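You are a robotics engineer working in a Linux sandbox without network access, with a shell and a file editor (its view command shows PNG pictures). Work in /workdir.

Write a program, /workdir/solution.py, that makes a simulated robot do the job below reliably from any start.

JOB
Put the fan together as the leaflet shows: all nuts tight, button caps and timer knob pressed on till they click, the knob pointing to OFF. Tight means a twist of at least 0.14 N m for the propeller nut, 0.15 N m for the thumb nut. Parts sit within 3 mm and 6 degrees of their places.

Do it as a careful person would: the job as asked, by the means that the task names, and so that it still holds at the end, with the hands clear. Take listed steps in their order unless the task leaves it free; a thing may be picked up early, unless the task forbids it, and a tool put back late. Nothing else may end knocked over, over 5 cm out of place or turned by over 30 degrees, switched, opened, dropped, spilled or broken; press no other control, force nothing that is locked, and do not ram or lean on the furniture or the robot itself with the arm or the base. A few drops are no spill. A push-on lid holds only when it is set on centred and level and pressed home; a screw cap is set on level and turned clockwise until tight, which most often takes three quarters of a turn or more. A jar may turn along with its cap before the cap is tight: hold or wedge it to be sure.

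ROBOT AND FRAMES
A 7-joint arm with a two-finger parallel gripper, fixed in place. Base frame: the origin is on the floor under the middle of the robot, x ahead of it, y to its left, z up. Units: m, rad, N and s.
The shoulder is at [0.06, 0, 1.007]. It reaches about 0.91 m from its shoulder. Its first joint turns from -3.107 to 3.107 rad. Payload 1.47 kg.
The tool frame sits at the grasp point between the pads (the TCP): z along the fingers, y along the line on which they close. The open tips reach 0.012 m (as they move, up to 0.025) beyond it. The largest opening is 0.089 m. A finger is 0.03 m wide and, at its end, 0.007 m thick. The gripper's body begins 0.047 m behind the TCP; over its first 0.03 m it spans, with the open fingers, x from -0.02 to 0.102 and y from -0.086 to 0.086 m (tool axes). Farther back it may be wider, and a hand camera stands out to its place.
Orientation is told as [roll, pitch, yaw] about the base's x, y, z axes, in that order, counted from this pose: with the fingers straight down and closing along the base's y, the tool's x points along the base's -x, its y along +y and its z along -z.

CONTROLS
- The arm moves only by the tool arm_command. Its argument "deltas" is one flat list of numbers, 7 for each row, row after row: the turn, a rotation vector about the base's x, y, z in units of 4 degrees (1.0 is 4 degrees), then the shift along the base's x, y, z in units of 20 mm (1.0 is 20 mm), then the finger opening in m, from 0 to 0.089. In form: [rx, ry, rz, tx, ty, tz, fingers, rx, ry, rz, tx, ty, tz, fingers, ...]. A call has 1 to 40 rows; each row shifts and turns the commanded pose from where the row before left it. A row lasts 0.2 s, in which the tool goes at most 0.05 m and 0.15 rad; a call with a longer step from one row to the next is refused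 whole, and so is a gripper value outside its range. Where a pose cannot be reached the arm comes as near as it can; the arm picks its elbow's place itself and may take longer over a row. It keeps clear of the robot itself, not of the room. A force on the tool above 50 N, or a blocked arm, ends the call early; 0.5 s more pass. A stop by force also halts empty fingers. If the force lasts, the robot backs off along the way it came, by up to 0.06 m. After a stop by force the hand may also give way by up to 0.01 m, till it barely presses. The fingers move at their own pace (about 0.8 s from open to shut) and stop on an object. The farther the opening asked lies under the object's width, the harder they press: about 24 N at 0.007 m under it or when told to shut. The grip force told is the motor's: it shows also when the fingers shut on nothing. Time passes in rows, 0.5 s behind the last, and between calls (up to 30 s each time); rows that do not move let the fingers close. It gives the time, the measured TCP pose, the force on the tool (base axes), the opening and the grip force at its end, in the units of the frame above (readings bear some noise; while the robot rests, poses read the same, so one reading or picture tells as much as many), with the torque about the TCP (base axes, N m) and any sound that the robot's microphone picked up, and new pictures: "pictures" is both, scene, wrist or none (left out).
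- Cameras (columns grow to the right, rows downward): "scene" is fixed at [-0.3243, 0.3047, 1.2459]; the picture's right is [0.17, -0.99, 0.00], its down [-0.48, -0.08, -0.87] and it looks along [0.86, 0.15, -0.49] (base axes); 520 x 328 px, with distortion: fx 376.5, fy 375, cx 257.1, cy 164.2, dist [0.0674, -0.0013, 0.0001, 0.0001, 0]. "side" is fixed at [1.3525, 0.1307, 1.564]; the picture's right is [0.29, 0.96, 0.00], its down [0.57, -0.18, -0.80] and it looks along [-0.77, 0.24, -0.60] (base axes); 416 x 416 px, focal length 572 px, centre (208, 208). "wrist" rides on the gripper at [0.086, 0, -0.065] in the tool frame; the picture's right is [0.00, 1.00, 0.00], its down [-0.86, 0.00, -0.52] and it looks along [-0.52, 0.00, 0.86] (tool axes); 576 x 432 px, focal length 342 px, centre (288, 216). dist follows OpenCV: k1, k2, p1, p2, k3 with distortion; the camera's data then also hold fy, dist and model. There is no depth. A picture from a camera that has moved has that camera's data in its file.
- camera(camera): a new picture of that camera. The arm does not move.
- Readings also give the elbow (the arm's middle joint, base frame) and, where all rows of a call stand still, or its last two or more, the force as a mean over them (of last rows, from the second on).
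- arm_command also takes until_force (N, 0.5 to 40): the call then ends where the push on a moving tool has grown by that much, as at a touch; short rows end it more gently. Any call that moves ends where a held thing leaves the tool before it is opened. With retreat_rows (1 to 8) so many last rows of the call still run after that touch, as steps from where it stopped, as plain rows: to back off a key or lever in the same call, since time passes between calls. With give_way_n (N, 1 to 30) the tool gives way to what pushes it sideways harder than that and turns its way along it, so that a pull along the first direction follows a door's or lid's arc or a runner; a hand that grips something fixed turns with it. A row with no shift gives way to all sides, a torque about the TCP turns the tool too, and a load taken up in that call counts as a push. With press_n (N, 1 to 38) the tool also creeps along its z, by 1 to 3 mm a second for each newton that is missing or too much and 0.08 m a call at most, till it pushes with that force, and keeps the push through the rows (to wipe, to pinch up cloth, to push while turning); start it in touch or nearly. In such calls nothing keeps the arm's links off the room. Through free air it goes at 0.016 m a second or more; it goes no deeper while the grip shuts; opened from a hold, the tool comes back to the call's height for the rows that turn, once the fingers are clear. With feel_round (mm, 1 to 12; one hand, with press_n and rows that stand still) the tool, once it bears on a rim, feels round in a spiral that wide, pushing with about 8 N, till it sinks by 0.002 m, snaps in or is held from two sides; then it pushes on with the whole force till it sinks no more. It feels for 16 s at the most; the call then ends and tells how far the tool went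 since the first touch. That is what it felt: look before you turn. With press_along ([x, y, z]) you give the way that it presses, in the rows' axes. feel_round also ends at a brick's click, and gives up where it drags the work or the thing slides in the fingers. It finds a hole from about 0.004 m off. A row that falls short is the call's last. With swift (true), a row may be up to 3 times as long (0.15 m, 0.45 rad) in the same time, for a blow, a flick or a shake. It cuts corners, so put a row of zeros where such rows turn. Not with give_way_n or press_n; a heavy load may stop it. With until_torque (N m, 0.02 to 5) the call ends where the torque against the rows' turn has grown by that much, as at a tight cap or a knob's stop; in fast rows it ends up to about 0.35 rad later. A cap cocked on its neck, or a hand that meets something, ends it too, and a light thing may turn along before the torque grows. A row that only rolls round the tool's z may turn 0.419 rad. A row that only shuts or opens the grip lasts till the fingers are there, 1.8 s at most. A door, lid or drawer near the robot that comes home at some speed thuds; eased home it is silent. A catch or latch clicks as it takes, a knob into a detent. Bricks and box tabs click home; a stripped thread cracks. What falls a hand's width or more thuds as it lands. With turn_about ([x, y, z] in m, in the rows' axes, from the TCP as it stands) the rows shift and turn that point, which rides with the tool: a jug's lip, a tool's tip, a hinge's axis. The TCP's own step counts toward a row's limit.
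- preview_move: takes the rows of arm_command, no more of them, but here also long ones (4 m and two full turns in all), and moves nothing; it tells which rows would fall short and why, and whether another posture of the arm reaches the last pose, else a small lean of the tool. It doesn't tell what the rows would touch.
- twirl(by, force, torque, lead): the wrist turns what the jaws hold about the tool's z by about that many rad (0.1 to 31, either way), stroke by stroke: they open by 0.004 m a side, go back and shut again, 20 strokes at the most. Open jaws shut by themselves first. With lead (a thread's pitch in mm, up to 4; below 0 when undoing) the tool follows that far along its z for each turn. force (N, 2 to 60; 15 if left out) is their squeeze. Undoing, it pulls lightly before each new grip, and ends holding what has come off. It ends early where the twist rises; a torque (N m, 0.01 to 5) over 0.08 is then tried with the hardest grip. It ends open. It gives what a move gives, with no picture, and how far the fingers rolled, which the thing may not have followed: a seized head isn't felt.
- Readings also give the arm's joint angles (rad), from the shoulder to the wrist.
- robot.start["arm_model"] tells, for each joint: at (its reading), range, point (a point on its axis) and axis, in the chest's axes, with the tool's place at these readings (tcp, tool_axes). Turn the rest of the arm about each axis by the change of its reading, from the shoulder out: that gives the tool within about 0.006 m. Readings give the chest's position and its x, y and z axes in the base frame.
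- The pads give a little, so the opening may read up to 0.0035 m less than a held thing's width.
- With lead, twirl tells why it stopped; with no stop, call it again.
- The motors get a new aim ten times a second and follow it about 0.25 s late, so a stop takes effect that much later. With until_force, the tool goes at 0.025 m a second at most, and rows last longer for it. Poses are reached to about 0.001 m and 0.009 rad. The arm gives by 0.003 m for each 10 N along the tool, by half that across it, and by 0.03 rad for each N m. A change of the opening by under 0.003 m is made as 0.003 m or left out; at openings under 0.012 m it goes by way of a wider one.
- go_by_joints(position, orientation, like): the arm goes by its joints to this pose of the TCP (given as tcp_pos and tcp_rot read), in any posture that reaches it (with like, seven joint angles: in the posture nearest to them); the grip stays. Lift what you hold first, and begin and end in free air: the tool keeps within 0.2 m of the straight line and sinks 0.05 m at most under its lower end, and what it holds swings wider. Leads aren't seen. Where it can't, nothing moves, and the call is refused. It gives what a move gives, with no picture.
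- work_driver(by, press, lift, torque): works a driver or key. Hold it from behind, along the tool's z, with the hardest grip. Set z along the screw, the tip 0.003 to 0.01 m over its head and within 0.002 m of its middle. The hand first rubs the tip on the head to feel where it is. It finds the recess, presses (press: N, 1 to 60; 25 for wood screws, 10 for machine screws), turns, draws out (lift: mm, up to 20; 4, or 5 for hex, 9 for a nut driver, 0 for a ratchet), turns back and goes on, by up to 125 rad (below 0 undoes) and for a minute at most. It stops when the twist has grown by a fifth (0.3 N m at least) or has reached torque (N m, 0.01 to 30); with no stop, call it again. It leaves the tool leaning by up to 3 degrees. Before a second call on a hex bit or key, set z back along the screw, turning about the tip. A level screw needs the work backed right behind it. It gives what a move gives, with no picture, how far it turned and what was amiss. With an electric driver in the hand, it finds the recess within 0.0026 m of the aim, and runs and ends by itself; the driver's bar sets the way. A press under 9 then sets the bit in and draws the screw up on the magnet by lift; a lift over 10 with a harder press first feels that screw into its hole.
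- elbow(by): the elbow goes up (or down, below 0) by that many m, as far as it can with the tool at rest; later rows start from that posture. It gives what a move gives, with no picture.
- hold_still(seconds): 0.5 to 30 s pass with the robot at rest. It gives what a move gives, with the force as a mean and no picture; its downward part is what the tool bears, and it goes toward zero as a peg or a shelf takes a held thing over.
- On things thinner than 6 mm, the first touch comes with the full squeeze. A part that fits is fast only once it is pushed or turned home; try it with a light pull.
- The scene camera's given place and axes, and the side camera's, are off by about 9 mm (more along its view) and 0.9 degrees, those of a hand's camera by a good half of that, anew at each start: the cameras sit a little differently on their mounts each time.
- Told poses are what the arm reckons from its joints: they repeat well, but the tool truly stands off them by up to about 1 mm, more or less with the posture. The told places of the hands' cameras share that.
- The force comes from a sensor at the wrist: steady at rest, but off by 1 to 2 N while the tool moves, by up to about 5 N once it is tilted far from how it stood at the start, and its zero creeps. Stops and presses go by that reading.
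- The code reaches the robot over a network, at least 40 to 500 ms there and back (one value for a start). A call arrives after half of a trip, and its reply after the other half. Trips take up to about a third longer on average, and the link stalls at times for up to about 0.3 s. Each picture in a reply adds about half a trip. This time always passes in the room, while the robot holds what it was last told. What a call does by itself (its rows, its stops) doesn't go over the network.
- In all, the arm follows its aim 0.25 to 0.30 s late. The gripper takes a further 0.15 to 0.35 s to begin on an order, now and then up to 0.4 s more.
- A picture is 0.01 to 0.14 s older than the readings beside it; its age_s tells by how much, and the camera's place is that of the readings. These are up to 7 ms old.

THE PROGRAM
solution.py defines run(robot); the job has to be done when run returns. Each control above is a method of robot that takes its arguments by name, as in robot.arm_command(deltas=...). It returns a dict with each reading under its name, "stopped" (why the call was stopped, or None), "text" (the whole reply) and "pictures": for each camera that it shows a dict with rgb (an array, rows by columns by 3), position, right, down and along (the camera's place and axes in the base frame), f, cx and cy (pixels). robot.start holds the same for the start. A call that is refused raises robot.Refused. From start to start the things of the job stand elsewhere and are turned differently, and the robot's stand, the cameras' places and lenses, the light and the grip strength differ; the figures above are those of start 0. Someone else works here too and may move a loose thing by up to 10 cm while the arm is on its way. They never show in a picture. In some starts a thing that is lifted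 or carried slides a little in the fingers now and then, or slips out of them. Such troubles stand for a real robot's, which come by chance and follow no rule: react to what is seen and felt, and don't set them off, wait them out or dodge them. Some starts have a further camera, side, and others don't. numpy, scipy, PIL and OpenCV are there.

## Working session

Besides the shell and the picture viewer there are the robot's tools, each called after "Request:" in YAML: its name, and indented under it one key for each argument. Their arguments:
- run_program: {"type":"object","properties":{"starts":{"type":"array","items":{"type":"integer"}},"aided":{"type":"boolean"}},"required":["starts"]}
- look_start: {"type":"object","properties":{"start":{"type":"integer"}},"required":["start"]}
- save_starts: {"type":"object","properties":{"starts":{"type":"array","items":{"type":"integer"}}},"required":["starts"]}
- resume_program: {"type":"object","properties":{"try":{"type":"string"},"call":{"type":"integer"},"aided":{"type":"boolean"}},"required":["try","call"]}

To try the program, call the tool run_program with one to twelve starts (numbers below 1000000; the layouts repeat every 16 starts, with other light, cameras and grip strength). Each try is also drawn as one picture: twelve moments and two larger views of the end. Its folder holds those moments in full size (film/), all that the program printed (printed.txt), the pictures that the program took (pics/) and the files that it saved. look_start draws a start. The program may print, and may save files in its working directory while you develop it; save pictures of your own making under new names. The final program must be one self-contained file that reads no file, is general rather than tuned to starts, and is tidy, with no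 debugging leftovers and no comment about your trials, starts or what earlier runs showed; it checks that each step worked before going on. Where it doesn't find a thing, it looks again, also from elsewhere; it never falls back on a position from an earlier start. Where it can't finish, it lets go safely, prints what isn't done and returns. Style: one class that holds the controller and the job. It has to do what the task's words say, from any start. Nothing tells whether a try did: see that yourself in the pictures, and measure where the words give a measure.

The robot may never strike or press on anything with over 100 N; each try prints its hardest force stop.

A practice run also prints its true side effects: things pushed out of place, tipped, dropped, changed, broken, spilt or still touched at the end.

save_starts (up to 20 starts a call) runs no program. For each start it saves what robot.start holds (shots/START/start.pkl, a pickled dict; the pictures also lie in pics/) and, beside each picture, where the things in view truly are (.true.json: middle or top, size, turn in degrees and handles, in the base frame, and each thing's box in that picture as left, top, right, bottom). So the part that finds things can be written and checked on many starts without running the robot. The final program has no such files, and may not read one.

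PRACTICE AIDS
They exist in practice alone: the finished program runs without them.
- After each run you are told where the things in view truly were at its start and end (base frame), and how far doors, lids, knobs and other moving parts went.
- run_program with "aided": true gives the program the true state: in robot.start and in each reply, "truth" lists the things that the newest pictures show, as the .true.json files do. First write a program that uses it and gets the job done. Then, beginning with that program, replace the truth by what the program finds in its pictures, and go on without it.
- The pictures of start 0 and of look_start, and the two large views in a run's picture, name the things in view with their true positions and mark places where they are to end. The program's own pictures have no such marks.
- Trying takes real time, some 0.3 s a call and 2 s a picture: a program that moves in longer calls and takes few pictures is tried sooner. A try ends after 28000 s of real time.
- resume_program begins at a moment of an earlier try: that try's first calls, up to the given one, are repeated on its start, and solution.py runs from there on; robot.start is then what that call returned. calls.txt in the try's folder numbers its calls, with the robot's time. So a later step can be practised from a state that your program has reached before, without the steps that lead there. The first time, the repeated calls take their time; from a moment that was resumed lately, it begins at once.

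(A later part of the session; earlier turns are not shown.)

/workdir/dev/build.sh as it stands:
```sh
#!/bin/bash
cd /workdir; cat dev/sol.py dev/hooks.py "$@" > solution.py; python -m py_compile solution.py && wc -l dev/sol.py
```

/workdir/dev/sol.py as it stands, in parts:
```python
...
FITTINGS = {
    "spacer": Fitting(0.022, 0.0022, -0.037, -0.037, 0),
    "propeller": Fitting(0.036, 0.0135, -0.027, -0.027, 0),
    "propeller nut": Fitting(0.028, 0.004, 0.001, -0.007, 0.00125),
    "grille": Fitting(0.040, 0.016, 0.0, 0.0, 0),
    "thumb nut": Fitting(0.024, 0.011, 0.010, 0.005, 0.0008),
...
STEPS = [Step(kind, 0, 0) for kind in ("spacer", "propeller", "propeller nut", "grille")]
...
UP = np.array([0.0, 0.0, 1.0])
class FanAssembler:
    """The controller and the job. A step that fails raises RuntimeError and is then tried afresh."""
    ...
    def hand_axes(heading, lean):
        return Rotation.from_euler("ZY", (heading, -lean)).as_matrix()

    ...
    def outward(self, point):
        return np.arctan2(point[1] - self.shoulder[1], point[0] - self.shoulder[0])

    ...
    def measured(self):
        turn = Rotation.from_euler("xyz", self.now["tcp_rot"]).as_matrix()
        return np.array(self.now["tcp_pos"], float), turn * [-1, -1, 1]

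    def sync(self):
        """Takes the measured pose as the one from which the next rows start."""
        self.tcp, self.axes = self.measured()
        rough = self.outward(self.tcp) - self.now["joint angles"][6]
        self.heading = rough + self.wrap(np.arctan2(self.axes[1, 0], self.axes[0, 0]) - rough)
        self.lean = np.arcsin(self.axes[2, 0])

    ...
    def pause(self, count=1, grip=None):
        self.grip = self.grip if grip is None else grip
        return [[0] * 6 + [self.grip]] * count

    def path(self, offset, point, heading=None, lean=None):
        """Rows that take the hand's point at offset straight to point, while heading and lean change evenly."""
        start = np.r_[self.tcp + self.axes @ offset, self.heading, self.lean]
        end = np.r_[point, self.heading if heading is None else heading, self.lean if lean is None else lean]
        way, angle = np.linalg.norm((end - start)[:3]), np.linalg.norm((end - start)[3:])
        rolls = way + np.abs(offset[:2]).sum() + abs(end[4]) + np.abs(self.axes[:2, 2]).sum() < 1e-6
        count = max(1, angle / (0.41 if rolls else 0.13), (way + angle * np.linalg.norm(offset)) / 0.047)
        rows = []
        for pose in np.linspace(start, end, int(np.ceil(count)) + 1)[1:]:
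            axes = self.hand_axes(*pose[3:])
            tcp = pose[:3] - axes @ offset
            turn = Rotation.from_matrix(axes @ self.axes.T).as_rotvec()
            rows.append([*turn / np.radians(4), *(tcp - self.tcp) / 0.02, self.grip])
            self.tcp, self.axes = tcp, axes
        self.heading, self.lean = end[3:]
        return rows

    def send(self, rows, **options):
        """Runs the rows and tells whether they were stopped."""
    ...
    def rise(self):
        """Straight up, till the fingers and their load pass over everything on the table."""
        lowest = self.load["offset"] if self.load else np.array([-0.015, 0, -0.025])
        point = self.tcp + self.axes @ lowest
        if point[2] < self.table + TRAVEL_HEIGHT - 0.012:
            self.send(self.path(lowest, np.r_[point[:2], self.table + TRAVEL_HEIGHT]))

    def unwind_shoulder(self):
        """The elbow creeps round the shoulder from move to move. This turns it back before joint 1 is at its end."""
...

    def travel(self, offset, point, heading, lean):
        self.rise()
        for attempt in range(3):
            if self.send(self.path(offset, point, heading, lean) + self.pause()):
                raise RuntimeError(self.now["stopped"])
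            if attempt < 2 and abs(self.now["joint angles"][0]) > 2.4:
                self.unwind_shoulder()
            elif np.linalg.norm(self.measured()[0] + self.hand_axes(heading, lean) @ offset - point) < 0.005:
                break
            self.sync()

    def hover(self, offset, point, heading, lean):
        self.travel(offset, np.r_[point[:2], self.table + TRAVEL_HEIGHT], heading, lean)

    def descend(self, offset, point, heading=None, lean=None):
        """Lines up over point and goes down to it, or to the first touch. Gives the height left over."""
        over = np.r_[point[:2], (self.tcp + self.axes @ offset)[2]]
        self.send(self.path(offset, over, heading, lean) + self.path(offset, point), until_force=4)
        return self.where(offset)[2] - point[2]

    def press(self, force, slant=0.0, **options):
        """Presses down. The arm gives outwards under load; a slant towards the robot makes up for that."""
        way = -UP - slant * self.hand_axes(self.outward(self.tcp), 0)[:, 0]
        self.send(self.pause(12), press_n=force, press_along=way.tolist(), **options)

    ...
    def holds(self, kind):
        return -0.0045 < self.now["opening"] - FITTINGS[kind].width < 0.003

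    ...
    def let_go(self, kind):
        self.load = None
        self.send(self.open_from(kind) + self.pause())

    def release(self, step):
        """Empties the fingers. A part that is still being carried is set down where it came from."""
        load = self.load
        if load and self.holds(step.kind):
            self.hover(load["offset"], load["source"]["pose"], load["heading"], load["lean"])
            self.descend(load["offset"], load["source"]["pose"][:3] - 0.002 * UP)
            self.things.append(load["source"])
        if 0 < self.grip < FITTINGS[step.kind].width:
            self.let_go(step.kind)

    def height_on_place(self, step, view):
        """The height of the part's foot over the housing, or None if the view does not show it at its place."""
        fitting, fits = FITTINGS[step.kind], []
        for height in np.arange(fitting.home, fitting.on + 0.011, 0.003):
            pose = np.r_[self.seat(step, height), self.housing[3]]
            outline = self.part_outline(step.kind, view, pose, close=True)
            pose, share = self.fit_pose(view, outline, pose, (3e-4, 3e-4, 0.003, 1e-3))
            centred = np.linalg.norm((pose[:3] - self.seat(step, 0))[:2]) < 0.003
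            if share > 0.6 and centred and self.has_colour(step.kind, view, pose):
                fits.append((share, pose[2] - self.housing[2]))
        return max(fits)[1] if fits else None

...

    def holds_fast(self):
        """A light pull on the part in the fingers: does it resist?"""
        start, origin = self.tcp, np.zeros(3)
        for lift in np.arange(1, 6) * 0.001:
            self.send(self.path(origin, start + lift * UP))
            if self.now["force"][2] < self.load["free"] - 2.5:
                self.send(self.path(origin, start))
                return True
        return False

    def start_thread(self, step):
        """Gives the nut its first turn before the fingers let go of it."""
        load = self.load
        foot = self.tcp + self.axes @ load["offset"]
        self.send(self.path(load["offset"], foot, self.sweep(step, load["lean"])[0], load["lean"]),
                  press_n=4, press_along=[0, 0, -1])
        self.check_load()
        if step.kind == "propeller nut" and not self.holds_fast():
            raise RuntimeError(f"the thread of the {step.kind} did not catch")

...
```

```bash
cd /workdir; cp dev/sol.py dev/sol_053.py; python - <<'EOF'
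p='dev/sol.py'; s=open(p).read()
old=s[s.index('    def holds_fast(self):'):s.index('    def start_thread(self, step):')]
new='''    def holds_fast(self):
        """A light pull on the part in the fingers: does it resist, or does it come along?"""
        start, origin = self.measured()[0], np.zeros(3)
        self.sync()
        for lift in np.arange(2, 11) * 0.001:
            self.send(self.path(origin, start + lift * UP))
            if self.now["force"][2] < self.load["free"] - 2.5:
                break
            if self.now["tcp_pos"][2] > start[2] + 0.003:
                return False
        self.send(self.path(origin, start))
        return True

'''
s=s.replace(old,new)
old=s[s.index('    def release(self, step):'):s.index('    def height_on_place(')]
new='''    def release(self, step):
        """Empties the fingers. A part that is still being carried is set down where it came from,
        but one that has caught at its place is left there."""
        load = self.load
        if load and self.holds(step.kind) and not ("free" in load and self.holds_fast()):
            self.hover(load["offset"], load["source"]["pose"], load["heading"], load["lean"])
            self.descend(load["offset"], load["source"]["pose"][:3] - 0.002 * UP)
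            self.things.append(load["source"])
        if 0 < self.grip < FITTINGS[step.kind].width:
            self.let_go(step.kind)

'''
s=s.replace(old,new)
old=s[s.index('    def travel(self, offset'):s.index('    def hover(self, offset')]
new='''    def travel(self, offset, point, heading, lean):
        """Goes there through free air. If the arm keeps falling short, it goes by way of the outward heading."""
        self.rise()
        for attempt in range(3):
            rows = self.path(offset, point, self.outward(point), lean) if attempt == 2 else []
            if self.send(rows + self.path(offset, point, heading, lean) + self.pause()):
                raise RuntimeError(self.now["stopped"])
            if attempt < 2 and abs(self.now["joint angles"][0]) > 2.4:
                self.unwind_shoulder()
            elif np.linalg.norm(self.measured()[0] + self.hand_axes(heading, lean) @ offset - point) < 0.005:
                break
            self.sync()

'''
s=s.replace(old,new)
open(p,'w').write(s)
EOF
grep -c "out of reach" runs/05[03]_start*/log.txt; grep -n "out of reach" runs/05[03]_start*/log.txt | awk -F: '$2>32' | cut -c1-200 | head -30
```

```text
runs/050_start200/log.txt:1
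runs/050_start201/log.txt:0
runs/050_start202/log.txt:3
runs/050_start203/log.txt:1
runs/050_start204/log.txt:0
runs/050_start205/log.txt:0
runs/050_start206/log.txt:1
runs/050_start207/log.txt:0
runs/050_start208/log.txt:3
runs/050_start209/log.txt:14
runs/050_start210/log.txt:0
runs/050_start211/log.txt:4
runs/053_start209/log.txt:10
runs/053_start210/log.txt:0
runs/053_start212/log.txt:0
runs/053_start213/log.txt:0
runs/053_start214/log.txt:0
runs/053_start215/log.txt:0
runs/053_start216/log.txt:0
runs/053_start217/log.txt:0
runs/053_start218/log.txt:3
runs/053_start219/log.txt:0
runs/053_start220/log.txt:0
runs/053_start221/log.txt:0
runs/050_start202/log.txt:332:  #190 431.6 20  p [0.3372, 0.6386, 0.9215] r [-0.004, 0.143, -0.239] F [0.1, -0.2, 0.2] T 0.0 op 0.0356 0.0 J [1.04, 1.1, 0.28, 0.48, -0.11, 1.59, -1.73]  out of reach, 
runs/050_start202/log.txt:333:  #191 432.6 6  p [0.3403, 0.6366, 0.9215] r [0.002, 0.113, -0.113] F [0.0, -0.1, 0.1] T -0.01 op 0.0353 0.1 J [1.06, 1.16, 0.27, 0.38, -0.14, 1.65, -1.86]  out of reach,
runs/050_start202/log.txt:334:  #192 433.4 5  p [0.3417, 0.6352, 0.9213] r [-0.002, 0.094, -0.047] F [0.2, -0.2, 0.1] T 0.0 op 0.0356 0.0 J [1.07, 1.15, 0.27, 0.4, -0.16, 1.64, -1.92]  out of reach, a
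runs/050_start203/log.txt:242:  #138 338.9 37 {'press_n': 4} p [0.2603, 0.4917, 0.8554] r [0.0, 0.518, -2.497] F [-1.2, -0.9, 1.9] T -0.05 op 0.0231 26.9 J [2.4, 0.44, -1.12, 2.36, 0.27, 0.19, 0.5]  o
runs/050_start206/log.txt:400:  #228 584.3 2  p [0.258, 0.4596, 0.9578] r [-0.003, 0.548, -2.155] F [0.1, 0.1, -0.1] T 0.01 op 0.0353 0.0 J [3.06, 0.5, -1.87, 2.42, 0.83, 0.44, -0.38]  out of reach, a
runs/050_start208/log.txt:339:  #194 457.0 20  p [0.3455, 0.6379, 0.9089] r [-0.002, 0.061, 2.156] F [-0.1, 0.3, -0.3] T 0.01 op 0.0364 0.1 J [1.24, 1.15, -0.32, 0.44, 0.24, 1.6, 2.09]  out of reach, 
runs/050_start208/log.txt:340:  #195 457.9 18  p [0.3423, 0.6394, 0.9085] r [-0.007, 0.078, 2.219] F [-0.2, 0.6, -0.4] T 0.02 op 0.0364 0.0 J [1.24, 1.19, -0.32, 0.36, 0.23, 1.64, 2.04]  out of reach,
runs/050_start208/log.txt:341:  #196 458.7 18  p [0.3388, 0.6402, 0.9092] r [-0.003, 0.089, 2.279] F [0.0, 0.2, -0.3] T 0.03 op 0.0364 0.0 J [1.25, 1.16, -0.31, 0.41, 0.2, 1.62, 1.99]  out of reach, a
runs/050_start209/log.txt:138:  #83 153.1 20  p [0.2898, 0.6641, 0.9089] r [-0.011, 0.037, 2.123] F [-0.1, 0.0, -0.1] T 0.0 op 0.0396 0.1 J [1.33, 1.19, -0.46, 0.37, 0.39, 1.63, 2.19]  out of reach, a
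runs/050_start209/log.txt:139:  #84 154.1 19  p [0.29, 0.6634, 0.9088] r [-0.005, 0.038, 2.15] F [0.0, -0.1, -0.3] T 0.0 op 0.0396 0.0 J [1.33, 1.19, -0.46, 0.38, 0.39, 1.63, 2.16]  out of reach, appr
runs/050_start209/log.txt:140:  #85 155.0 19  p [0.2904, 0.6623, 0.9089] r [-0.005, 0.045, 2.168] F [0.0, 0.1, 0.2] T -0.01 op 0.0396 0.1 J [1.34, 1.19, -0.46, 0.38, 0.38, 1.63, 2.14]  out of reach, a
runs/050_start209/log.txt:919:  #563 1461.5 9  p [0.6914, 0.4504, 0.9135] r [0.0, 0.295, -2.121] F [0.5, 0.8, 0.4] T -0.03 op 0.0888 0.0 J [0.61, 1.18, -0.1, 0.44, 0.23, 1.26, -0.48]  out of reach, ap
runs/050_start209/log.txt:920:  #564 1462.6 5  p [0.6912, 0.4508, 0.9136] r [0.0, 0.295, -2.112] F [0.3, 1.1, -0.2] T -0.06 op 0.0888 0.1 J [0.6, 1.22, -0.1, 0.37, 0.23, 1.29, -0.48]  out of reach, ap
runs/050_start209/log.txt:921:  #565 1463.5 5  p [0.6912, 0.4508, 0.9136] r [0.0, 0.295, -2.112] F [0.3, 1.0, -0.2] T -0.06 op 0.0888 0.0 J [0.6, 1.22, -0.1, 0.37, 0.23, 1.29, -0.48]  out of reach, ap
runs/050_start209/log.txt:923:  #567 1464.8 11  p [0.6912, 0.4511, 0.9126] r [0.005, 0.29, -2.133] F [0.6, 1.0, 0.0] T -0.05 op 0.0888 0.0 J [0.61, 1.23, -0.11, 0.36, 0.22, 1.29, -0.46]  out of reach,
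runs/050_start209/log.txt:924:  #568 1465.7 11  p [0.6914, 0.4501, 0.9125] r [0.004, 0.286, -2.15] F [0.4, 0.7, 0.0] T -0.05 op 0.0888 0.0 J [0.61, 1.21, -0.11, 0.38, 0.22, 1.28, -0.44]  out of reach,
runs/050_start209/log.txt:925:  #569 1466.6 11  p [0.6915, 0.4502, 0.9121] r [0.002, 0.285, -2.173] F [0.3, 1.1, -0.1] T -0.06 op 0.0888 0.1 J [0.61, 1.22, -0.11, 0.38, 0.22, 1.28, -0.42]  out of reac
runs/050_start211/log.txt:310:  #178 470.0 20  p [0.3502, 0.6387, 0.9081] r [0.0, 0.033, 2.018] F [0.1, 1.4, -0.5] T 0.03 op 0.0352 0.1 J [1.21, 1.13, -0.24, 0.47, 0.19, 1.57, 2.23]  out of reach, app
runs/050_start211/log.txt:311:  #179 471.0 19  p [0.3478, 0.6393, 0.9084] r [0.0, 0.033, 2.051] F [-0.1, 0.8, -0.2] T 0.03 op 0.0352 0.0 J [1.22, 1.11, -0.24, 0.5, 0.19, 1.56, 2.2]  out of reach, appr
runs/050_start211/log.txt:312:  #180 472.3 19  p [0.3447, 0.6394, 0.9091] r [-0.003, 0.054, 2.11] F [0.4, 0.7, -0.2] T 0.03 op 0.0352 0.1 J [1.21, 1.18, -0.22, 0.38, 0.16, 1.62, 2.16]  out of reach, a
runs/050_start211/log.txt:348:  #204 560.8 18  p [0.3484, 0.641, 0.9131] r [0.006, 0.075, -0.2] F [-0.4, 1.1, -0.6] T 0.04 op 0.0352 0.0 J [1.06, 1.2, 0.38, 0.33, -0.28, 1.64, -1.75]  out of reach, ap
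runs/053_start209/log.txt:167:  #100 186.8 15  p [0.3303, 0.6685, 0.9155] r [0.007, 0.354, -0.555] F [0.0, 0.1, 0.0] T 0.0 op 0.0396 0.2 J [0.97, 1.24, 0.6, 0.34, -0.21, 1.56, -1.42]  out of reach, ap
runs/053_start209/log.txt:168:  #101 187.7 10  p [0.3286, 0.6672, 0.915] r [0.001, 0.345, -0.548] F [-0.1, 0.0, -0.1] T -0.01 op 0.0396 0.1 J [0.96, 1.22, 0.59, 0.39, -0.21, 1.54, -1.42]  out of reach
runs/053_start209/log.txt:169:  #102 188.6 10  p [0.3263, 0.6667, 0.9147] r [0.005, 0.34, -0.519] F [-0.1, 0.3, -0.1] T 0.01 op 0.0396 0.1 J [0.97, 1.22, 0.6, 0.38, -0.22, 1.55, -1.44]  out of reach, 
runs/053_start209/log.txt:170:  #103 189.6 11 {'until_force': 4} p [0.3256, 0.6655, 0.9143] r [0.007, 0.339, -0.508] F [0.1, 0.2, -0.3] T 0.0 op 0.0396 0.0 J [1.0, 1.25, 0.56, 0.31, -0.2, 1.58, -1.46]
runs/053_start218/log.txt:358:  #207 511.1 20  p [0.3375, 0.6397, 0.9209] r [-0.001, 0.14, -0.241] F [0.1, -0.1, -0.5] T 0.01 op 0.0365 0.0 J [1.03, 1.13, 0.38, 0.46, -0.2, 1.61, -1.71]  out of reach,
runs/053_start218/log.txt:359:  #208 512.3 6  p [0.3404, 0.6375, 0.9198] r [0.003, 0.108, -0.112] F [-0.2, 0.4, -0.8] T 0.03 op 0.0365 0.0 J [1.05, 1.11, 0.29, 0.48, -0.15, 1.6, -1.85]  out of reach, 
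runs/053_start218/log.txt:360:  #209 514.7 5  p [0.3462, 0.6362, 0.9203] r [0.008, 0.069, 0.077] F [0.1, 0.0, -0.5] T 0.01 op 0.0365 0.1 J [1.09, 1.18, 0.23, 0.34, -0.15, 1.66, -2.05]  out of reach, a
```

```bash
cd /workdir; sed -n 333,352p runs/050_start208/log.txt | cut -c1-330; echo; sed -n 352,368p runs/053_start218/log.txt | cut -c1-330; echo; sed -n 132,146p runs/050_start209/log.txt | cut -c1-330; echo; sed -n 343,353p runs/050_start211/log.txt | cut -c1-330
```

```text
>> start_thread ['thumb nut(0.071,0.071)'] t 444.7
  #191 452.8 37 {'press_n': 4} p [0.3556, 0.6326, 0.8498] r [0.004, 0.0, 1.885] F [0.0, 1.1, 3.9] T 0.03 op 0.0232 25.6 J [1.35, 1.03, -0.48, 0.88, 0.43, 1.31, 2.23]  
<< start_thread  None 
  #192 454.6 2  p [0.3556, 0.6326, 0.8498] r [0.005, 0.0, 1.885] F [0.1, 0.2, -0.3] T 0.02 op 0.0364 0.0 J [1.35, 1.03, -0.48, 0.88, 0.42, 1.31, 2.23]  
>> inspect ['thumb nut(0.071,0.071)'] t 454.6
  #193 455.8 2  p [0.3555, 0.6312, 0.9059] r [-0.003, 0.002, 1.885] F [0.0, 0.1, -0.5] T 0.01 op 0.0364 0.0 J [1.32, 1.0, -0.48, 0.76, 0.4, 1.44, 2.26]  
  #194 457.0 20  p [0.3455, 0.6379, 0.9089] r [-0.002, 0.061, 2.156] F [-0.1, 0.3, -0.3] T 0.01 op 0.0364 0.1 J [1.24, 1.15, -0.32, 0.44, 0.24, 1.6, 2.09]  out of reach, approached as far as the arm can: row 3 (row 3: the arm is stretched; short by 0.004 m and 0.07 rad)
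  #195 457.9 18  p [0.3423, 0.6394, 0.9085] r [-0.007, 0.078, 2.219] F [-0.2, 0.6, -0.4] T 0.02 op 0.0364 0.0 J [1.24, 1.19, -0.32, 0.36, 0.23, 1.64, 2.04]  out of reach, approached as far as the arm can: row 1 (row 1: the arm is stretched; short by 0.004 m and 0.07 rad)
  #196 458.7 18  p [0.3388, 0.6402, 0.9092] r [-0.003, 0.089, 2.279] F [0.0, 0.2, -0.3] T 0.03 op 0.0364 0.0 J [1.25, 1.16, -0.31, 0.41, 0.2, 1.62, 1.99]  out of reach, approached as far as the arm can: row 1 (row 1: the arm is stretched; short by 0.004 m and 0.07 rad)
  #197 picture
<< track_housing  True [0.2848, 0.561, 0.8048, 0.0042] mount   shares [0.18, 0.8, 0.8, 0.83, 0.83]
<< height_on_place  0.0092  shares [0.81, 0.8, 0.81, 0.22, 0.24]
<< inspect  [0.0092, False] 
>> screw_down ['thumb nut(0.071,0.071)', 0.0092] t 458.7
  #198 466.8 35  p [0.3556, 0.6325, 0.9196] r [-0.002, 0.001, 0.395] F [-0.1, 0.2, 0.2] T 0.03 op 0.0364 0.0 J [1.01, 1.02, 0.35, 0.66, -0.3, 1.5, -2.31]  
  #199 470.4 3 {'until_force': 4} p [0.3566, 0.632, 0.8491] r [-0.003, 0.002, 0.393] F [-0.3, 0.3, -0.2] T 0.02 op 0.0364 0.0 J [0.97, 1.01, 0.35, 0.88, -0.31, 1.29, -2.28]  
<< descend  -0.0008 
  #200 473.0 4  p [0.3561, 0.6325, 0.8495] r [-0.002, 0.002, 0.391] F [-0.4, 0.6, -0.1] T 0.0 op 0.0237 27.0 J [0.97, 1.01, 0.35, 0.88, -0.31, 1.29, -2.28]  
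  #201 476.2 13 {'until_torque': 0.15} p [0.3551, 0.6331, 0.8493] r [0.0, -0.002, 1.875] F [-2.4, 0.8, 1.0] T -0.01 op 0.0232 27.2 J [1.35, 1.03, -0.46, 0.89, 0.41, 1.3, 2.25]  
  #202 481.6 15  p [0.3564, 0.6327, 0.849] r [-0.002, -0.002, 0.393] F [-0.1, 0.5, 0.0] T 0.01 op 0.0239 27.5 J [0.98, 1.0, 0.32, 0.89, -0.28, 1.28, -2.29]  

  #205 506.4 13  p [0.2577, 0.641, 0.9211] r [-0.002, 0.55, -2.014] F [0.1, 0.1, -0.5] T 0.04 op 0.0365 0.1 J [1.35, 0.42, -0.08, 1.85, -0.15, 0.34, 0.29]  
  #206 picture
<< track_housing  True [0.285, 0.5663, 0.8052, -0.008] mount   shares [0.41, 0.71, 0.71, 0.8, 0.8]
<< height_on_place  0.0098  shares [0.89, 0.89, 0.89, 0.27, 0.26]
<< inspect  [0.0098, False] 
>> screw_down ['thumb nut(0.071,0.071)', 0.0098] t 506.4
  #207 511.1 20  p [0.3375, 0.6397, 0.9209] r [-0.001, 0.14, -0.241] F [0.1, -0.1, -0.5] T 0.01 op 0.0365 0.0 J [1.03, 1.13, 0.38, 0.46, -0.2, 1.61, -1.71]  out of reach, approached as far as the arm can: row 15 (row 15: the arm is stretched; short by 0.004 m and 0.14 rad)
  #208 512.3 6  p [0.3404, 0.6375, 0.9198] r [0.003, 0.108, -0.112] F [-0.2, 0.4, -0.8] T 0.03 op 0.0365 0.0 J [1.05, 1.11, 0.29, 0.48, -0.15, 1.6, -1.85]  out of reach, approached as far as the arm can: row 2 (row 2: the arm is stretched; short by 0.005 m and 0.14 rad)
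  #209 514.7 5  p [0.3462, 0.6362, 0.9203] r [0.008, 0.069, 0.077] F [0.1, 0.0, -0.5] T 0.01 op 0.0365 0.1 J [1.09, 1.18, 0.23, 0.34, -0.15, 1.66, -2.05]  out of reach, approached as far as the arm can: row 2 (row 2: the arm is stretched; short by 0.003 m and 0.07 rad)
  #210 518.9 5 {'until_force': 4} p [0.3565, 0.6362, 0.8509] r [-0.004, 0.0, 0.39] F [0.0, -0.1, -0.5] T 0.02 op 0.0365 0.2 J [1.08, 1.01, 0.11, 0.84, -0.1, 1.29, -2.36]  
<< descend  -0.0 
  #211 521.6 4  p [0.3563, 0.6365, 0.8504] r [-0.004, 0.0, 0.391] F [-0.1, 0.5, -0.2] T 0.04 op 0.0232 27.6 J [1.09, 1.01, 0.11, 0.84, -0.1, 1.29, -2.36]  
  #212 525.2 13 {'until_torque': 0.15} p [0.3567, 0.6361, 0.8498] r [-0.002, 0.002, 1.873] F [-0.3, 0.1, 0.0] T 0.03 op 0.0232 27.5 J [1.38, 1.07, -0.56, 0.83, 0.5, 1.34, 2.23]  
  #213 531.0 15  p [0.3567, 0.6362, 0.8503] r [0.002, 0.003, 0.387] F [-0.1, -0.1, 0.0] T 0.0 op 0.0236 27.1 J [1.07, 1.01, 0.14, 0.85, -0.12, 1.29, -2.35]  
  #214 534.4 13 {'until_torque': 0.15} p [0.3568, 0.6362, 0.8497] r [-0.002, 0.0, 1.873] F [0.0, -0.5, 0.1] T 0.0 op 0.0232 27.2 J [1.39, 1.08, -0.6, 0.83, 0.53, 1.35, 2.22]  
  #215 540.0 15  p [0.3566, 0.6363, 0.8493] r [-0.002, -0.002, 0.393] F [-0.3, -0.4, -0.3] T 0.01 op 0.0239 27.6 J [1.08, 1.01, 0.13, 0.86, -0.12, 1.28, -2.35]  
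  #216 543.4 13 {'until_torque': 0.15} p [0.3568, 0.6362, 0.8484] r [-0.002, 0.0, 1.872] F [0.3, -0.9, -0.4] T 0.02 op 0.0239 26.9 J [1.38, 1.07, -0.58, 0.84, 0.52, 1.34, 2.22]  

  #80 148.8 1  p [0.286, 0.665, 0.8344] r [0.0, 0.009, 1.976] F [-2.0, -5.4, 1.0] T -0.03 op 0.0268 16.5 J [1.47, 1.09, -0.53, 0.83, 0.48, 1.32, 2.24]  
<< holds_fast  True 
<< start_thread  None 
  #81 150.8 2  p [0.286, 0.665, 0.8345] r [0.0, 0.009, 1.974] F [-0.2, 0.1, 0.0] T 0.0 op 0.0396 0.1 J [1.47, 1.09, -0.53, 0.83, 0.48, 1.32, 2.24]  
>> inspect ['propeller nut(0,0)'] t 150.8
  #82 151.9 2  p [0.2861, 0.6662, 0.9088] r [-0.008, 0.0, 1.983] F [-0.2, 0.2, -0.4] T 0.0 op 0.0396 0.1 J [1.42, 1.07, -0.52, 0.64, 0.45, 1.5, 2.27]  
  #83 153.1 20  p [0.2898, 0.6641, 0.9089] r [-0.011, 0.037, 2.123] F [-0.1, 0.0, -0.1] T 0.0 op 0.0396 0.1 J [1.33, 1.19, -0.46, 0.37, 0.39, 1.63, 2.19]  out of reach, approached as far as the arm can: row 2 (row 2: the arm is stretched; short by 0.004 m and 0.07 rad)
  #84 154.1 19  p [0.29, 0.6634, 0.9088] r [-0.005, 0.038, 2.15] F [0.0, -0.1, -0.3] T 0.0 op 0.0396 0.0 J [1.33, 1.19, -0.46, 0.38, 0.39, 1.63, 2.16]  out of reach, approached as far as the arm can: row 1 (row 1: the arm is stretched; short by 0.005 m and 0.105 rad)
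  #85 155.0 19  p [0.2904, 0.6623, 0.9089] r [-0.005, 0.045, 2.168] F [0.0, 0.1, 0.2] T -0.01 op 0.0396 0.1 J [1.34, 1.19, -0.46, 0.38, 0.38, 1.63, 2.14]  out of reach, approached as far as the arm can: row 1 (row 1: the arm is stretched; short by 0.004 m and 0.105 rad)
  #86 picture
<< track_housing  True [0.286, 0.6645, 0.8063, -0.002] mount   shares [0.24, 0.84, 0.84, 0.86, 0.86]
<< height_on_place  -0.0006  shares [0.84, 0.85, 0.84, 0.44, 0.4]
<< inspect  [-0.0006, False] 
>> screw_down ['propeller nut(0,0)', -0.0006] t 155.0
  #87 163.7 37  p [0.2859, 0.6646, 0.9156] r [0.002, -0.002, 0.508] F [-0.1, 0.1, -0.3] T 0.0 op 0.0396 0.0 J [1.13, 1.04, 0.35, 0.63, -0.3, 1.5, -2.32]  

<< tighten  True 
<< screw_down  None 
  #202 558.0 2  p [0.355, 0.6348, 0.8467] r [0.0, 0.002, 0.103] F [-0.2, 0.8, -0.2] T 0.03 op 0.0352 0.1 J [0.93, 1.04, 0.45, 0.87, -0.39, 1.3, -1.96]  
>> inspect ['thumb nut(0.071,0.071)'] t 558.0
  #203 559.4 2  p [0.3548, 0.6351, 0.91] r [0.0, 0.002, 0.104] F [0.3, 1.3, 0.0] T 0.03 op 0.0352 0.0 J [0.98, 1.03, 0.45, 0.68, -0.38, 1.48, -1.99]  
  #204 560.8 18  p [0.3484, 0.641, 0.9131] r [0.006, 0.075, -0.2] F [-0.4, 1.1, -0.6] T 0.04 op 0.0352 0.0 J [1.06, 1.2, 0.38, 0.33, -0.28, 1.64, -1.75]  out of reach, approached as far as the arm can: row 3 (row 3: the arm is stretched; short by 0.003 m and 0.07 rad)
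  #205 564.9 16  p [0.2557, 0.6368, 0.9227] r [-0.003, 0.548, -2.009] F [-1.2, 1.7, 0.9] T -0.12 op 0.0352 0.0 J [1.4, 0.4, -0.12, 1.87, -0.1, 0.33, 0.24]  
  #206 picture
<< track_housing  True [0.2836, 0.5636, 0.8057, -0.0022] mount   shares [0.86, 0.32, 0.28, 0.76, 0.76]
<< height_on_place  0.0049  shares [0.8, 0.18, 0.32, 0.33, 0.35]
<< inspect  [0.0049, True] 
```

```bash
cd /workdir; python - <<'EOF'
p='dev/sol.py'; s=open(p).read()
old='''            rows = self.path(offset, point, self.outward(point), lean) if attempt == 2 else []
'''
new='''            rows = []
            if attempt == 2:
                rows += self.path(np.zeros(3), self.tcp, self.outward(self.tcp))
                rows += self.path(offset, point, self.outward(point), lean)
'''
assert old in s
s=s.replace(old,new)
open(p,'w').write(s)
EOF
dev/build.sh; awk 'length>122{print FILENAME": "FNR": "length}' dev/sol.py; python -m pyflakes dev/sol.py 2>&1 | head; grep -n "spacer" runs/053_start218/log.txt | cut -c1-200 | head; sed -n 36,75p runs/053_start218/log.txt | cut -c1-220
```

```text
1242 dev/sol.py
dev/sol.py: 353: 125
dev/sol.py: 381: 123
dev/sol.py: 508: 123
dev/sol.py: 537: 126
dev/sol.py: 580: 124
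dev/sol.py: 723: 126
python3.13: No module named pyflakes
31:<< survey  None [('grille', [0.5605, 0.6058], 1.0), ('propeller nut', [0.4278, 0.3912], 3.0), ('propeller', [0.6387, 0.4176], 1.9), ('knob', [0.504, 0.4764], 1.8), ('white cap', [0.3589, 0.4318], 2
32:>> do_step ['spacer(0,0)'] t 45.6
36:<< still_there [{'kind': 'spacer', 'pose': [0.1613, 0.4527, 0.7397, 0.0], 'score': 3.7167}] True  shares [0.95, 0.48, 0.35, 0.42, 0.35]
41:<< seen_close [{'kind': 'spacer', 'pose': [0.1613, 0.4527, 0.7397, 0.0], 'score': 3.7167}] False  shares [0.48, 0.35, 0.42, 0.35, 0.2]
46:>> stand_up ['spacer', [0.1613, 0.4527]] t 60.5
57:<< still_there [{'kind': 'spacer', 'pose': [0.1613, 0.4527, 0.7397, 0.0], 'score': 3.7167}] False  shares [0.48, 0.35, 0.42, 0.35, 0.2]
70:<< survey  None [('grille', [0.5601, 0.606], 1.0), ('propeller', [0.6383, 0.4177], 1.9), ('knob', [0.5036, 0.4766], 2.7), ('propeller nut', [0.4276, 0.3913], 2.0), ('white cap', [0.3589, 0.4321], 2
74:<< still_there [{'kind': 'spacer', 'pose': [0.1437, 0.5312, 0.7397, 0.0], 'score': 3.5973}] True  shares [0.79, 0.21, 0.92, 0.35, 0.44]
79:<< seen_close [{'kind': 'spacer', 'pose': [0.1438, 0.5312, 0.7397, 0.0], 'score': 3.5973}] True  shares [0.21, 0.92, 0.35, 0.44, 0.93]
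84:<< pick  None {'kind': 'spacer', 'offset': [0.0, -0.0, -0.0273], 'lean': 0.0, 'turn': -2.6145}
<< still_there [{'kind': 'spacer', 'pose': [0.1613, 0.4527, 0.7397, 0.0], 'score': 3.7167}] True  shares [0.95, 0.48, 0.35, 0.42, 0.35]
<< plan_grasp  [1.3506, 0.0] 
  #29 57.1 4 {'until_force': 4} p [0.1617, 0.4523, 0.8013] r [0.002, 0.0, -1.794] F [-0.4, 0.1, -0.5] T 0.02 op 0.0334 0.0 J [1.72, 0.26, -0.37, 2.26, 0.16, 0.64, -0.11]  
<< descend  -0.0006 
  #30 picture
<< seen_close [{'kind': 'spacer', 'pose': [0.1613, 0.4527, 0.7397, 0.0], 'score': 3.7167}] False  shares [0.48, 0.35, 0.42, 0.35, 0.2]
<< plan_grasp  [1.3506, 0.0] 
  #31 59.2 3  p [0.1622, 0.4522, 0.91] r [-0.003, 0.0, -1.794] F [-0.1, 0.1, -0.3] T 0.01 op 0.0334 0.0 J [1.72, 0.05, -0.38, 2.16, 0.03, 0.94, -0.02]  
  #32 60.5 2  p [0.1613, 0.4532, 0.9124] r [-0.004, -0.004, -1.793] F [-0.2, 0.2, -0.7] T 0.02 op 0.0334 0.0 J [1.72, 0.05, -0.38, 2.15, 0.03, 0.95, -0.02]  
  #33 picture
>> stand_up ['spacer', [0.1613, 0.4527]] t 60.5
  #34 63.1 2  p [0.1614, 0.4531, 0.9122] r [-0.004, -0.004, -1.793] F [-0.1, 0.3, -0.6] T 0.02 op 0.0889 0.1 J [1.72, 0.05, -0.38, 2.15, 0.03, 0.95, -0.02]  
  #35 65.1 6  p [0.1525, 0.4136, 0.8741] r [0.001, 0.546, -1.794] F [-0.4, 0.1, -0.7] T 0.0 op 0.0889 0.1 J [1.47, -0.2, -0.21, 2.81, -0.4, -0.02, 0.31]  
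  #36 picture
  #37 66.7 1  p [0.1524, 0.4132, 0.9144] r [0.001, 0.546, -1.794] F [-0.1, 0.2, -0.6] T 0.03 op 0.0889 0.0 J [1.59, -0.35, -0.31, 2.78, -0.4, 0.16, 0.3]  
  #38 69.3 9  p [0.139, 0.4869, 0.9] r [0.002, 0.053, -0.986] F [-0.3, 0.1, -0.2] T 0.02 op 0.0889 0.0 J [2.08, 0.17, -0.7, 2.1, 0.18, 0.89, -0.89]  
  #39 picture
  #40 73.3 14  p [0.1964, 0.4743, 0.8997] r [-0.005, 0.044, -2.592] F [0.1, 0.3, -0.3] T 0.01 op 0.0889 0.1 J [2.29, 0.25, -1.04, 2.09, 0.24, 0.9, 0.57]  
  #41 picture
<< study  None 
<< stand_up  False 
<< still_there [{'kind': 'spacer', 'pose': [0.1613, 0.4527, 0.7397, 0.0], 'score': 3.7167}] False  shares [0.48, 0.35, 0.42, 0.35, 0.2]
>> survey [] t 73.3
  #42 76.1 2  p [0.1964, 0.4743, 0.8997] r [-0.005, 0.044, -2.59] F [-0.3, 0.1, -0.5] T 0.01 op 0.0889 0.0 J [2.29, 0.25, -1.04, 2.09, 0.24, 0.9, 0.57]  
  #43 80.3 16  p [0.5713, 0.4739, 0.9598] r [0.002, 0.546, -1.656] F [-0.3, 0.3, -0.5] T 0.02 op 0.0889 0.1 J [1.05, 0.61, -0.56, 1.44, 0.9, 0.96, -1.31]  
  #44 picture
  #45 84.2 5  p [0.4681, 0.3351, 0.9585] r [0.0, 0.55, -1.711] F [-0.1, 0.3, -0.5] T 0.03 op 0.0889 0.0 J [1.25, 0.0, -0.68, 2.2, 0.68, 0.68, -1.34]  
  #46 picture
  #47 87.6 7  p [0.2917, 0.3364, 0.9602] r [-0.002, 0.534, -1.408] F [-0.1, 0.1, -0.7] T 0.02 op 0.0889 0.1 J [1.28, -0.45, -0.45, 2.6, 0.38, 0.64, -1.17]  
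  #48 picture
  #49 91.5 7  p [0.1263, 0.3833, 0.9598] r [0.004, 0.55, -0.976] F [-0.1, 0.2, -0.3] T 0.03 op 0.0889 0.0 J [1.54, -0.51, -0.31, 2.66, 0.46, 0.67, -1.24]  
  #50 picture
  #51 94.9 5  p [0.1193, 0.5562, 0.9594] r [-0.006, 0.541, -0.932] F [-0.1, 0.4, -0.2] T 0.05 op 0.0889 0.1 J [1.65, 0.1, -0.31, 2.08, 0.7, 0.72, -1.34]  
  #52 picture
<< survey  None [('grille', [0.5601, 0.606], 1.0), ('propeller', [0.6383, 0.4177], 1.9), ('knob', [0.5036, 0.4766], 2.7), ('propeller nut', [0.4276, 0.3913], 2.0), ('white cap', [0.3589, 0.4321], 2.0), ('red cap', [0.275
<< plan_grasp  [2.6154, 0.0] 
  #53 98.9 7  p [0.1438, 0.5301, 0.9119] r [0.004, 0.0, -0.524] F [-0.2, 0.4, -0.4] T 0.02 op 0.0334 0.1 J [1.76, 0.29, -0.38, 1.86, 0.12, 1.01, -1.29]  
  #54 picture
<< still_there [{'kind': 'spacer', 'pose': [0.1437, 0.5312, 0.7397, 0.0], 'score': 3.5973}] True  shares [0.79, 0.21, 0.92, 0.35, 0.44]
<< plan_grasp  [2.6145, 0.0] 
```

```bash
cd /workdir; cat > tmp/only.py <<'EOF'
del STEPS[3:]
_st = FanAssembler.start_thread
def _st2(self, step):
    if not hasattr(self, 'once'):
        self.once = 1
        self.press(4)
        if not self.holds_fast(): raise RuntimeError('test: not caught')
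        return
    _st(self, step)
    raise RuntimeError('test: caught, but failing on purpose')
FanAssembler.start_thread = _st2
EOF
dev/build.sh tmp/only.py
```

```text
1242 dev/sol.py
```

Request:
run_program:
  starts: [209,212]

```text
start 209: the program ran to its end; ended at 270 s after 121 calls; force stops 0; side effects: none; picture: runs/054_start209/film.png
truly, at the start (base frame, m): shaft spacer middle [0.262, 0.456, 0.745], turned -172.0 degrees; orange propeller middle [0.638, 0.484, 0.75], turned -105.0 degrees; front grille middle [0.554, 0.686, 0.757], turned 2.0 degrees; propeller nut middle [0.093, 0.481, 0.748], turned -150.0 degrees; thumb nut middle [0.509, 0.467, 0.751], turned -148.0 degrees; thumb nut middle [0.139, 0.65, 0.751], turned 141.0 degrees; thumb nut middle [0.355, 0.439, 0.751], turned 80.0 degrees; thumb nut middle [0.169, 0.508, 0.751], turned -109.0 degrees; red button cap middle [0.283, 0.537, 0.747], turned 9.0 degrees; white button cap middle [0.468, 0.556, 0.747], turned 17.0 degrees; blue button cap middle [0.15, 0.583, 0.747], turned 166.0 degrees; timer knob middle [0.397, 0.514, 0.749], turned -111.0 degrees; burner collar middle [-0.115, 0.51, 0.753], turned 0.0 degrees; cork seal middle [-0.025, 0.51, 0.744], turned 0.0 degrees; filler cap middle [0.045, 0.51, 0.748], turned 0.0 degrees; lamp tank middle [-0.056, 0.66, 0.773], turned 0.0 degrees
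truly, at the end (base frame, m): shaft spacer middle [0.286, 0.665, 0.773], turned 134.0 degrees; orange propeller middle [0.287, 0.665, 0.788], turned -74.0 degrees; front grille middle [0.554, 0.686, 0.757], turned 2.0 degrees; propeller nut middle [0.285, 0.665, 0.806], turned 19.0 degrees; thumb nut middle [0.509, 0.467, 0.751], turned -148.0 degrees; thumb nut middle [0.139, 0.65, 0.751], turned 141.0 degrees; thumb nut middle [0.355, 0.439, 0.751], turned 80.0 degrees; thumb nut middle [0.169, 0.508, 0.751], turned -109.0 degrees; red button cap middle [0.283, 0.537, 0.747], turned 9.0 degrees; white button cap middle [0.468, 0.556, 0.747], turned 17.0 degrees; blue button cap middle [0.15, 0.583, 0.747], turned 166.0 degrees; timer knob middle [0.397, 0.514, 0.749], turned -111.0 degrees; fan housing middle [0.313, 0.665, 0.781], turned 0.0 degrees; leaflet middle [0.385, 0.894, 0.873], turned 0.0 degrees; smoke cap middle [0.09, 0.59, 0.754], turned 0.0 degrees; glass chimney middle [0.095, 0.73, 0.802], turned 0.0 degrees
done 3 sim 270.0 real 287

start 212: the program ran to its end; ended at 282 s after 145 calls; force stops 0; side effects: none; picture: runs/054_start212/film.png
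truly, at the start (base frame, m): shaft spacer middle [0.275, 0.415, 0.745], turned -131.0 degrees; orange propeller middle [0.573, 0.472, 0.75], turned 93.0 degrees; front grille middle [0.5, 0.663, 0.757], turned 0.0 degrees; propeller nut middle [0.353, 0.472, 0.748], turned 16.0 degrees; thumb nut middle [0.103, 0.602, 0.751], turned -130.0 degrees; thumb nut middle [0.048, 0.431, 0.751], turned -150.0 degrees; thumb nut middle [0.264, 0.47, 0.751], turned -19.0 degrees; thumb nut middle [0.123, 0.417, 0.751], turned 62.0 degrees; red button cap middle [0.2, 0.421, 0.747], turned 169.0 degrees; white button cap middle [0.406, 0.391, 0.747], turned -161.0 degrees; blue button cap middle [0.158, 0.475, 0.747], turned 10.0 degrees; timer knob middle [0.448, 0.465, 0.749], turned 139.0 degrees; filler cap middle [-0.005, 0.46, 0.748], turned 0.0 degrees; smoke cap middle [0.04, 0.54, 0.754], turned 0.0 degrees; cork seal middle [-0.075, 0.46, 0.744], turned 0.0 degrees; burner collar middle [-0.165, 0.46, 0.753], turned 0.0 degrees
truly, at the end (base frame, m): shaft spacer middle [0.234, 0.614, 0.773], turned -120.0 degrees; orange propeller middle [0.232, 0.614, 0.788], turned 125.0 degrees; front grille middle [0.5, 0.663, 0.757], turned 0.0 degrees; propeller nut middle [0.235, 0.614, 0.806], turned -149.0 degrees; thumb nut middle [0.103, 0.602, 0.751], turned -130.0 degrees; thumb nut middle [0.048, 0.431, 0.751], turned -150.0 degrees; thumb nut middle [0.264, 0.47, 0.751], turned -19.0 degrees; thumb nut middle [0.123, 0.417, 0.751], turned 62.0 degrees; red button cap middle [0.2, 0.421, 0.747], turned 169.0 degrees; white button cap middle [0.406, 0.391, 0.747], turned -161.0 degrees; blue button cap middle [0.158, 0.475, 0.747], turned 10.0 degrees; timer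 knob middle [0.448, 0.465, 0.749], turned 139.0 degrees; fan housing middle [0.262, 0.614, 0.781], turned 0.0 degrees; leaflet middle [0.335, 0.844, 0.873], turned 0.0 degrees; smoke cap middle [0.04, 0.54, 0.754], turned 0.0 degrees; glass chimney middle [0.045, 0.68, 0.802], turned 0.0 degrees
test: not caught
test: caught, but failing on purpose
done 3 sim 281.9 real 341
```

```bash
cd /workdir; for s in 209 212; do echo == $s; awk '/>> do_step \[.propeller nut/{f=1} f' runs/054_start$s/log.txt | grep -v "picture\|track_housing\|plan_grasp\|still_there\|seen_close" | cut -c1-130 | awk '/start_thread|holds_fast|!!|press_n|screw_down|inspect/ || / 1  p /' | head -48; done
```

```text
== 209
  #67 129.3 1  p [0.3571, 0.598, 0.9152] r [-0.009, 0.541, -1.902] F [-0.2, 0.1, 0.0] T -0.04 op 0.0484 0.1 J [1.24, 0.42, -0.14, 
  #80 161.3 12 {'press_n': 4} p [0.2852, 0.6639, 0.8352] r [0.0, 0.002, 0.507] F [-2.6, -1.1, 3.9] T -0.01 op 0.0276 21.3 J [1.17,
  #81 162.2 1  p [0.2852, 0.6639, 0.8352] r [-0.002, 0.002, 0.507] F [-2.1, 0.4, 1.8] T -0.01 op 0.0276 22.0 J [1.17, 1.02, 0.15, 
  #82 163.1 1  p [0.2852, 0.6639, 0.8352] r [0.0, 0.001, 0.506] F [-1.2, 3.1, 0.0] T 0.0 op 0.0276 21.9 J [1.17, 1.01, 0.15, 0.88,
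  #83 164.1 1  p [0.2853, 0.6639, 0.8352] r [0.0, 0.004, 0.508] F [-2.3, 2.0, -0.9] T -0.02 op 0.0276 22.2 J [1.17, 1.02, 0.15, 0.
  #84 165.1 1  p [0.2852, 0.6639, 0.8352] r [0.0, 0.002, 0.506] F [-0.6, 4.4, -2.6] T -0.01 op 0.0276 21.9 J [1.17, 1.01, 0.15, 0.
  #85 166.0 1  p [0.2852, 0.6638, 0.8352] r [0.0, 0.002, 0.506] F [-1.9, 1.1, 3.8] T -0.01 op 0.0276 22.3 J [1.17, 1.01, 0.15, 0.8
<< holds_fast  True 
>> inspect ['propeller nut(0,0)'] t 167.9
<< inspect  [0.0012, False] 
>> screw_down ['propeller nut(0,0)', 0.0012] t 177.1
  #92 178.5 1  p [0.3574, 0.5974, 0.9155] r [-0.002, 0.544, -1.902] F [0.0, -0.3, 0.0] T 0.0 op 0.0396 0.0 J [1.27, 0.42, -0.17, 1
  #113 257.8 1  p [0.2861, 0.6648, 0.8287] r [0.0, 0.004, 0.417] F [-0.4, 0.5, 0.1] T 0.24 op 0.028 22.8 J [1.2, 1.03, 0.09, 0.88,
  #114 258.7 1  p [0.2863, 0.6648, 0.8286] r [0.0, 0.003, 0.314] F [-0.4, 0.9, 0.5] T 0.22 op 0.028 23.1 J [1.21, 1.03, 0.07, 0.88
<< screw_down  None 
>> inspect ['propeller nut(0,0)'] t 260.2
<< inspect  [-0.0062, True] 
  #121 270.0 1  p [0.3582, 0.5979, 0.9139] r [-0.002, 0.544, -1.9] F [-0.3, 0.4, 0.2] T -0.04 op 0.04 0.1 J [1.24, 0.43, -0.14, 1.
== 212
  #58 94.7 1  p [0.3113, 0.5522, 0.9145] r [0.0, 0.545, -1.855] F [-0.2, 0.3, -0.4] T -0.07 op 0.0479 0.1 J [1.31, 0.25, -0.16, 2.
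  #70 121.2 12 {'press_n': 4} p [0.2356, 0.6153, 0.8358] r [-0.002, 0.018, 0.557] F [-0.6, -1.2, 3.4] T 0.0 op 0.0281 20.0 J [1.22
  #71 122.0 1  p [0.2356, 0.6153, 0.8358] r [-0.002, 0.018, 0.557] F [0.0, 0.5, 0.2] T 0.0 op 0.0281 19.9 J [1.22, 0.73, 0.09, 1.3
  #72 122.9 1  p [0.2356, 0.6153, 0.8358] r [-0.002, 0.018, 0.555] F [0.0, 0.4, 0.2] T 0.0 op 0.0281 20.0 J [1.22, 0.73, 0.09, 1.3
  #73 123.7 1  p [0.2356, 0.6153, 0.8358] r [-0.002, 0.018, 0.555] F [0.3, 1.2, -2.0] T -0.01 op 0.0281 20.0 J [1.22, 0.73, 0.09, 
  #74 124.6 1  p [0.2356, 0.6154, 0.8383] r [-0.002, 0.018, 0.557] F [0.1, 0.4, -0.1] T 0.0 op 0.0281 20.2 J [1.22, 0.72, 0.09, 1.
  #75 125.4 1  p [0.2355, 0.6155, 0.8393] r [-0.002, 0.018, 0.555] F [-0.1, 0.4, -0.1] T 0.0 op 0.0281 20.3 J [1.22, 0.72, 0.09, 1
<< holds_fast  False 
  #76 126.2 1  p [0.2358, 0.6157, 0.8412] r [-0.002, 0.018, 0.555] F [-0.2, 0.4, -0.2] T 0.0 op 0.0281 19.5 J [1.22, 0.72, 0.09, 1
  #77 127.1 1  p [0.2354, 0.6157, 0.8424] r [-0.002, 0.018, 0.557] F [-0.1, 0.4, -0.2] T 0.0 op 0.0281 19.9 J [1.22, 0.72, 0.09, 1
<< holds_fast  False 
>> inspect ['propeller nut(0,0)'] t 141.5
  #85 145.7 1  p [0.3113, 0.5512, 0.9142] r [-0.002, 0.543, -1.85] F [0.0, 0.7, -0.6] T -0.09 op 0.0399 0.1 J [1.28, 0.24, -0.13, 
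  #88 148.8 1  p [0.3343, 0.615, 0.9146] r [0.002, 0.546, -1.156] F [0.0, 1.1, -0.3] T -0.02 op 0.0399 0.0 J [0.97, 0.53, 0.1, 1.6
<< inspect  [None, False] 
  #91 153.1 1  p [0.2521, 0.5179, 0.9142] r [0.002, 0.548, -2.543] F [-0.2, 0.1, -0.5] T -0.07 op 0.0399 0.0 J [2.29, 0.23, -1.04,
>> start_thread ['propeller nut(0,0)'] t 176.9
  #103 184.9 37 {'press_n': 4} p [0.2348, 0.6147, 0.8335] r [-0.003, 0.005, 2.033] F [0.7, 2.0, 3.8] T 0.01 op 0.0267 19.1 J [1.83
  #104 185.7 1  p [0.2349, 0.6148, 0.8335] r [0.0, 0.009, 2.039] F [1.3, 3.4, 1.1] T -0.03 op 0.0267 18.8 J [1.83, 0.88, -0.79, 1.
  #105 186.6 1  p [0.2349, 0.6148, 0.8335] r [0.0, 0.009, 2.039] F [1.6, 4.0, -0.4] T -0.03 op 0.0267 19.2 J [1.82, 0.89, -0.79, 1
  #106 187.5 1  p [0.2348, 0.6148, 0.8335] r [0.0, 0.009, 2.039] F [2.2, 5.6, -1.8] T 0.0 op 0.0267 19.2 J [1.83, 0.88, -0.79, 1.3
  #107 188.3 1  p [0.2345, 0.6142, 0.8335] r [0.0, 0.009, 2.039] F [1.8, 4.4, -2.8] T -0.02 op 0.0267 18.8 J [1.83, 0.88, -0.79, 1
  #108 189.2 1  p [0.2345, 0.6142, 0.8335] r [0.001, 0.009, 2.039] F [-0.7, -1.4, 5.4] T -0.04 op 0.0267 19.3 J [1.82, 0.88, -0.79
<< holds_fast  True 
<< start_thread  None 
  #109 190.0 1  p [0.2345, 0.6142, 0.8335] r [0.001, 0.009, 2.039] F [-0.1, 0.0, 2.6] T -0.03 op 0.0267 19.2 J [1.82, 0.88, -0.79,
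  #110 190.8 1  p [0.2346, 0.6142, 0.8335] r [0.004, 0.009, 2.039] F [0.2, 0.8, 1.1] T -0.04 op 0.0267 19.1 J [1.82, 0.88, -0.79, 
  #111 191.6 1  p [0.2345, 0.6142, 0.8335] r [0.004, 0.009, 2.039] F [0.8, 1.8, -1.9] T -0.04 op 0.0267 18.7 J [1.82, 0.88, -0.79,
  #112 192.4 1  p [0.2345, 0.6142, 0.8333] r [0.004, 0.009, 2.039] F [0.8, 2.0, -4.6] T -0.03 op 0.0267 19.2 J [1.82, 0.88, -0.79,
  #113 193.2 1  p [0.2346, 0.6142, 0.8333] r [0.002, 0.009, 2.039] F [-0.8, -1.9, 1.9] T -0.03 op 0.0267 18.6 J [1.82, 0.88, -0.79
<< holds_fast  True 
>> inspect ['propeller nut(0,0)'] t 194.7
<< inspect  [-0.0003, False] 
>> screw_down ['propeller nut(0,0)', -0.0003] t 200.4
  #118 201.6 1  p [0.31, 0.551, 0.9144] r [0.0, 0.543, -1.852] F [-0.1, 0.2, -0.5] T -0.08 op 0.0396 0.1 J [1.35, 0.24, -0.2, 2.12
  #136 270.9 1  p [0.235, 0.6142, 0.8283] r [0.002, 0.004, 0.463] F [0.3, 0.4, 0.0] T 0.14 op 0.0277 20.1 J [1.22, 0.72, 0.1, 1.42
  #137 271.7 1  p [0.235, 0.6141, 0.8283] r [0.002, 0.003, 0.361] F [0.3, 0.3, -0.1] T 0.08 op 0.0271 23.6 J [1.23, 0.72, 0.08, 1.
  #138 272.6 1  p [0.2352, 0.614, 0.8283] r [0.002, 0.003, 0.264] F [0.1, 0.3, -0.1] T 0.11 op 0.0267 22.0 J [1.24, 0.72, 0.07, 1.
  #139 273.4 1  p [0.2351, 0.6139, 0.8283] r [0.002, -0.002, 0.163] F [0.7, 0.3, 0.1] T 0.23 op 0.0267 22.2 J [1.26, 0.71, 0.05, 1
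  #140 274.2 1  p [0.2348, 0.6138, 0.8283] r [0.002, -0.002, 0.068] F [0.3, 0.0, -0.1] T 0.35 op 0.0267 22.1 J [1.29, 0.71, 0.0, 1
<< screw_down  None 
>> inspect ['propeller nut(0,0)'] t 275.6
<< inspect  [-0.0065, True] 
  #145 281.9 1  p [0.3112, 0.551, 0.9149] r [-0.004, 0.543, -1.843] F [0.0, 0.6, -0.3] T -0.07 op 0.0399 0.0 J [1.36, 0.25, -0.21,
```

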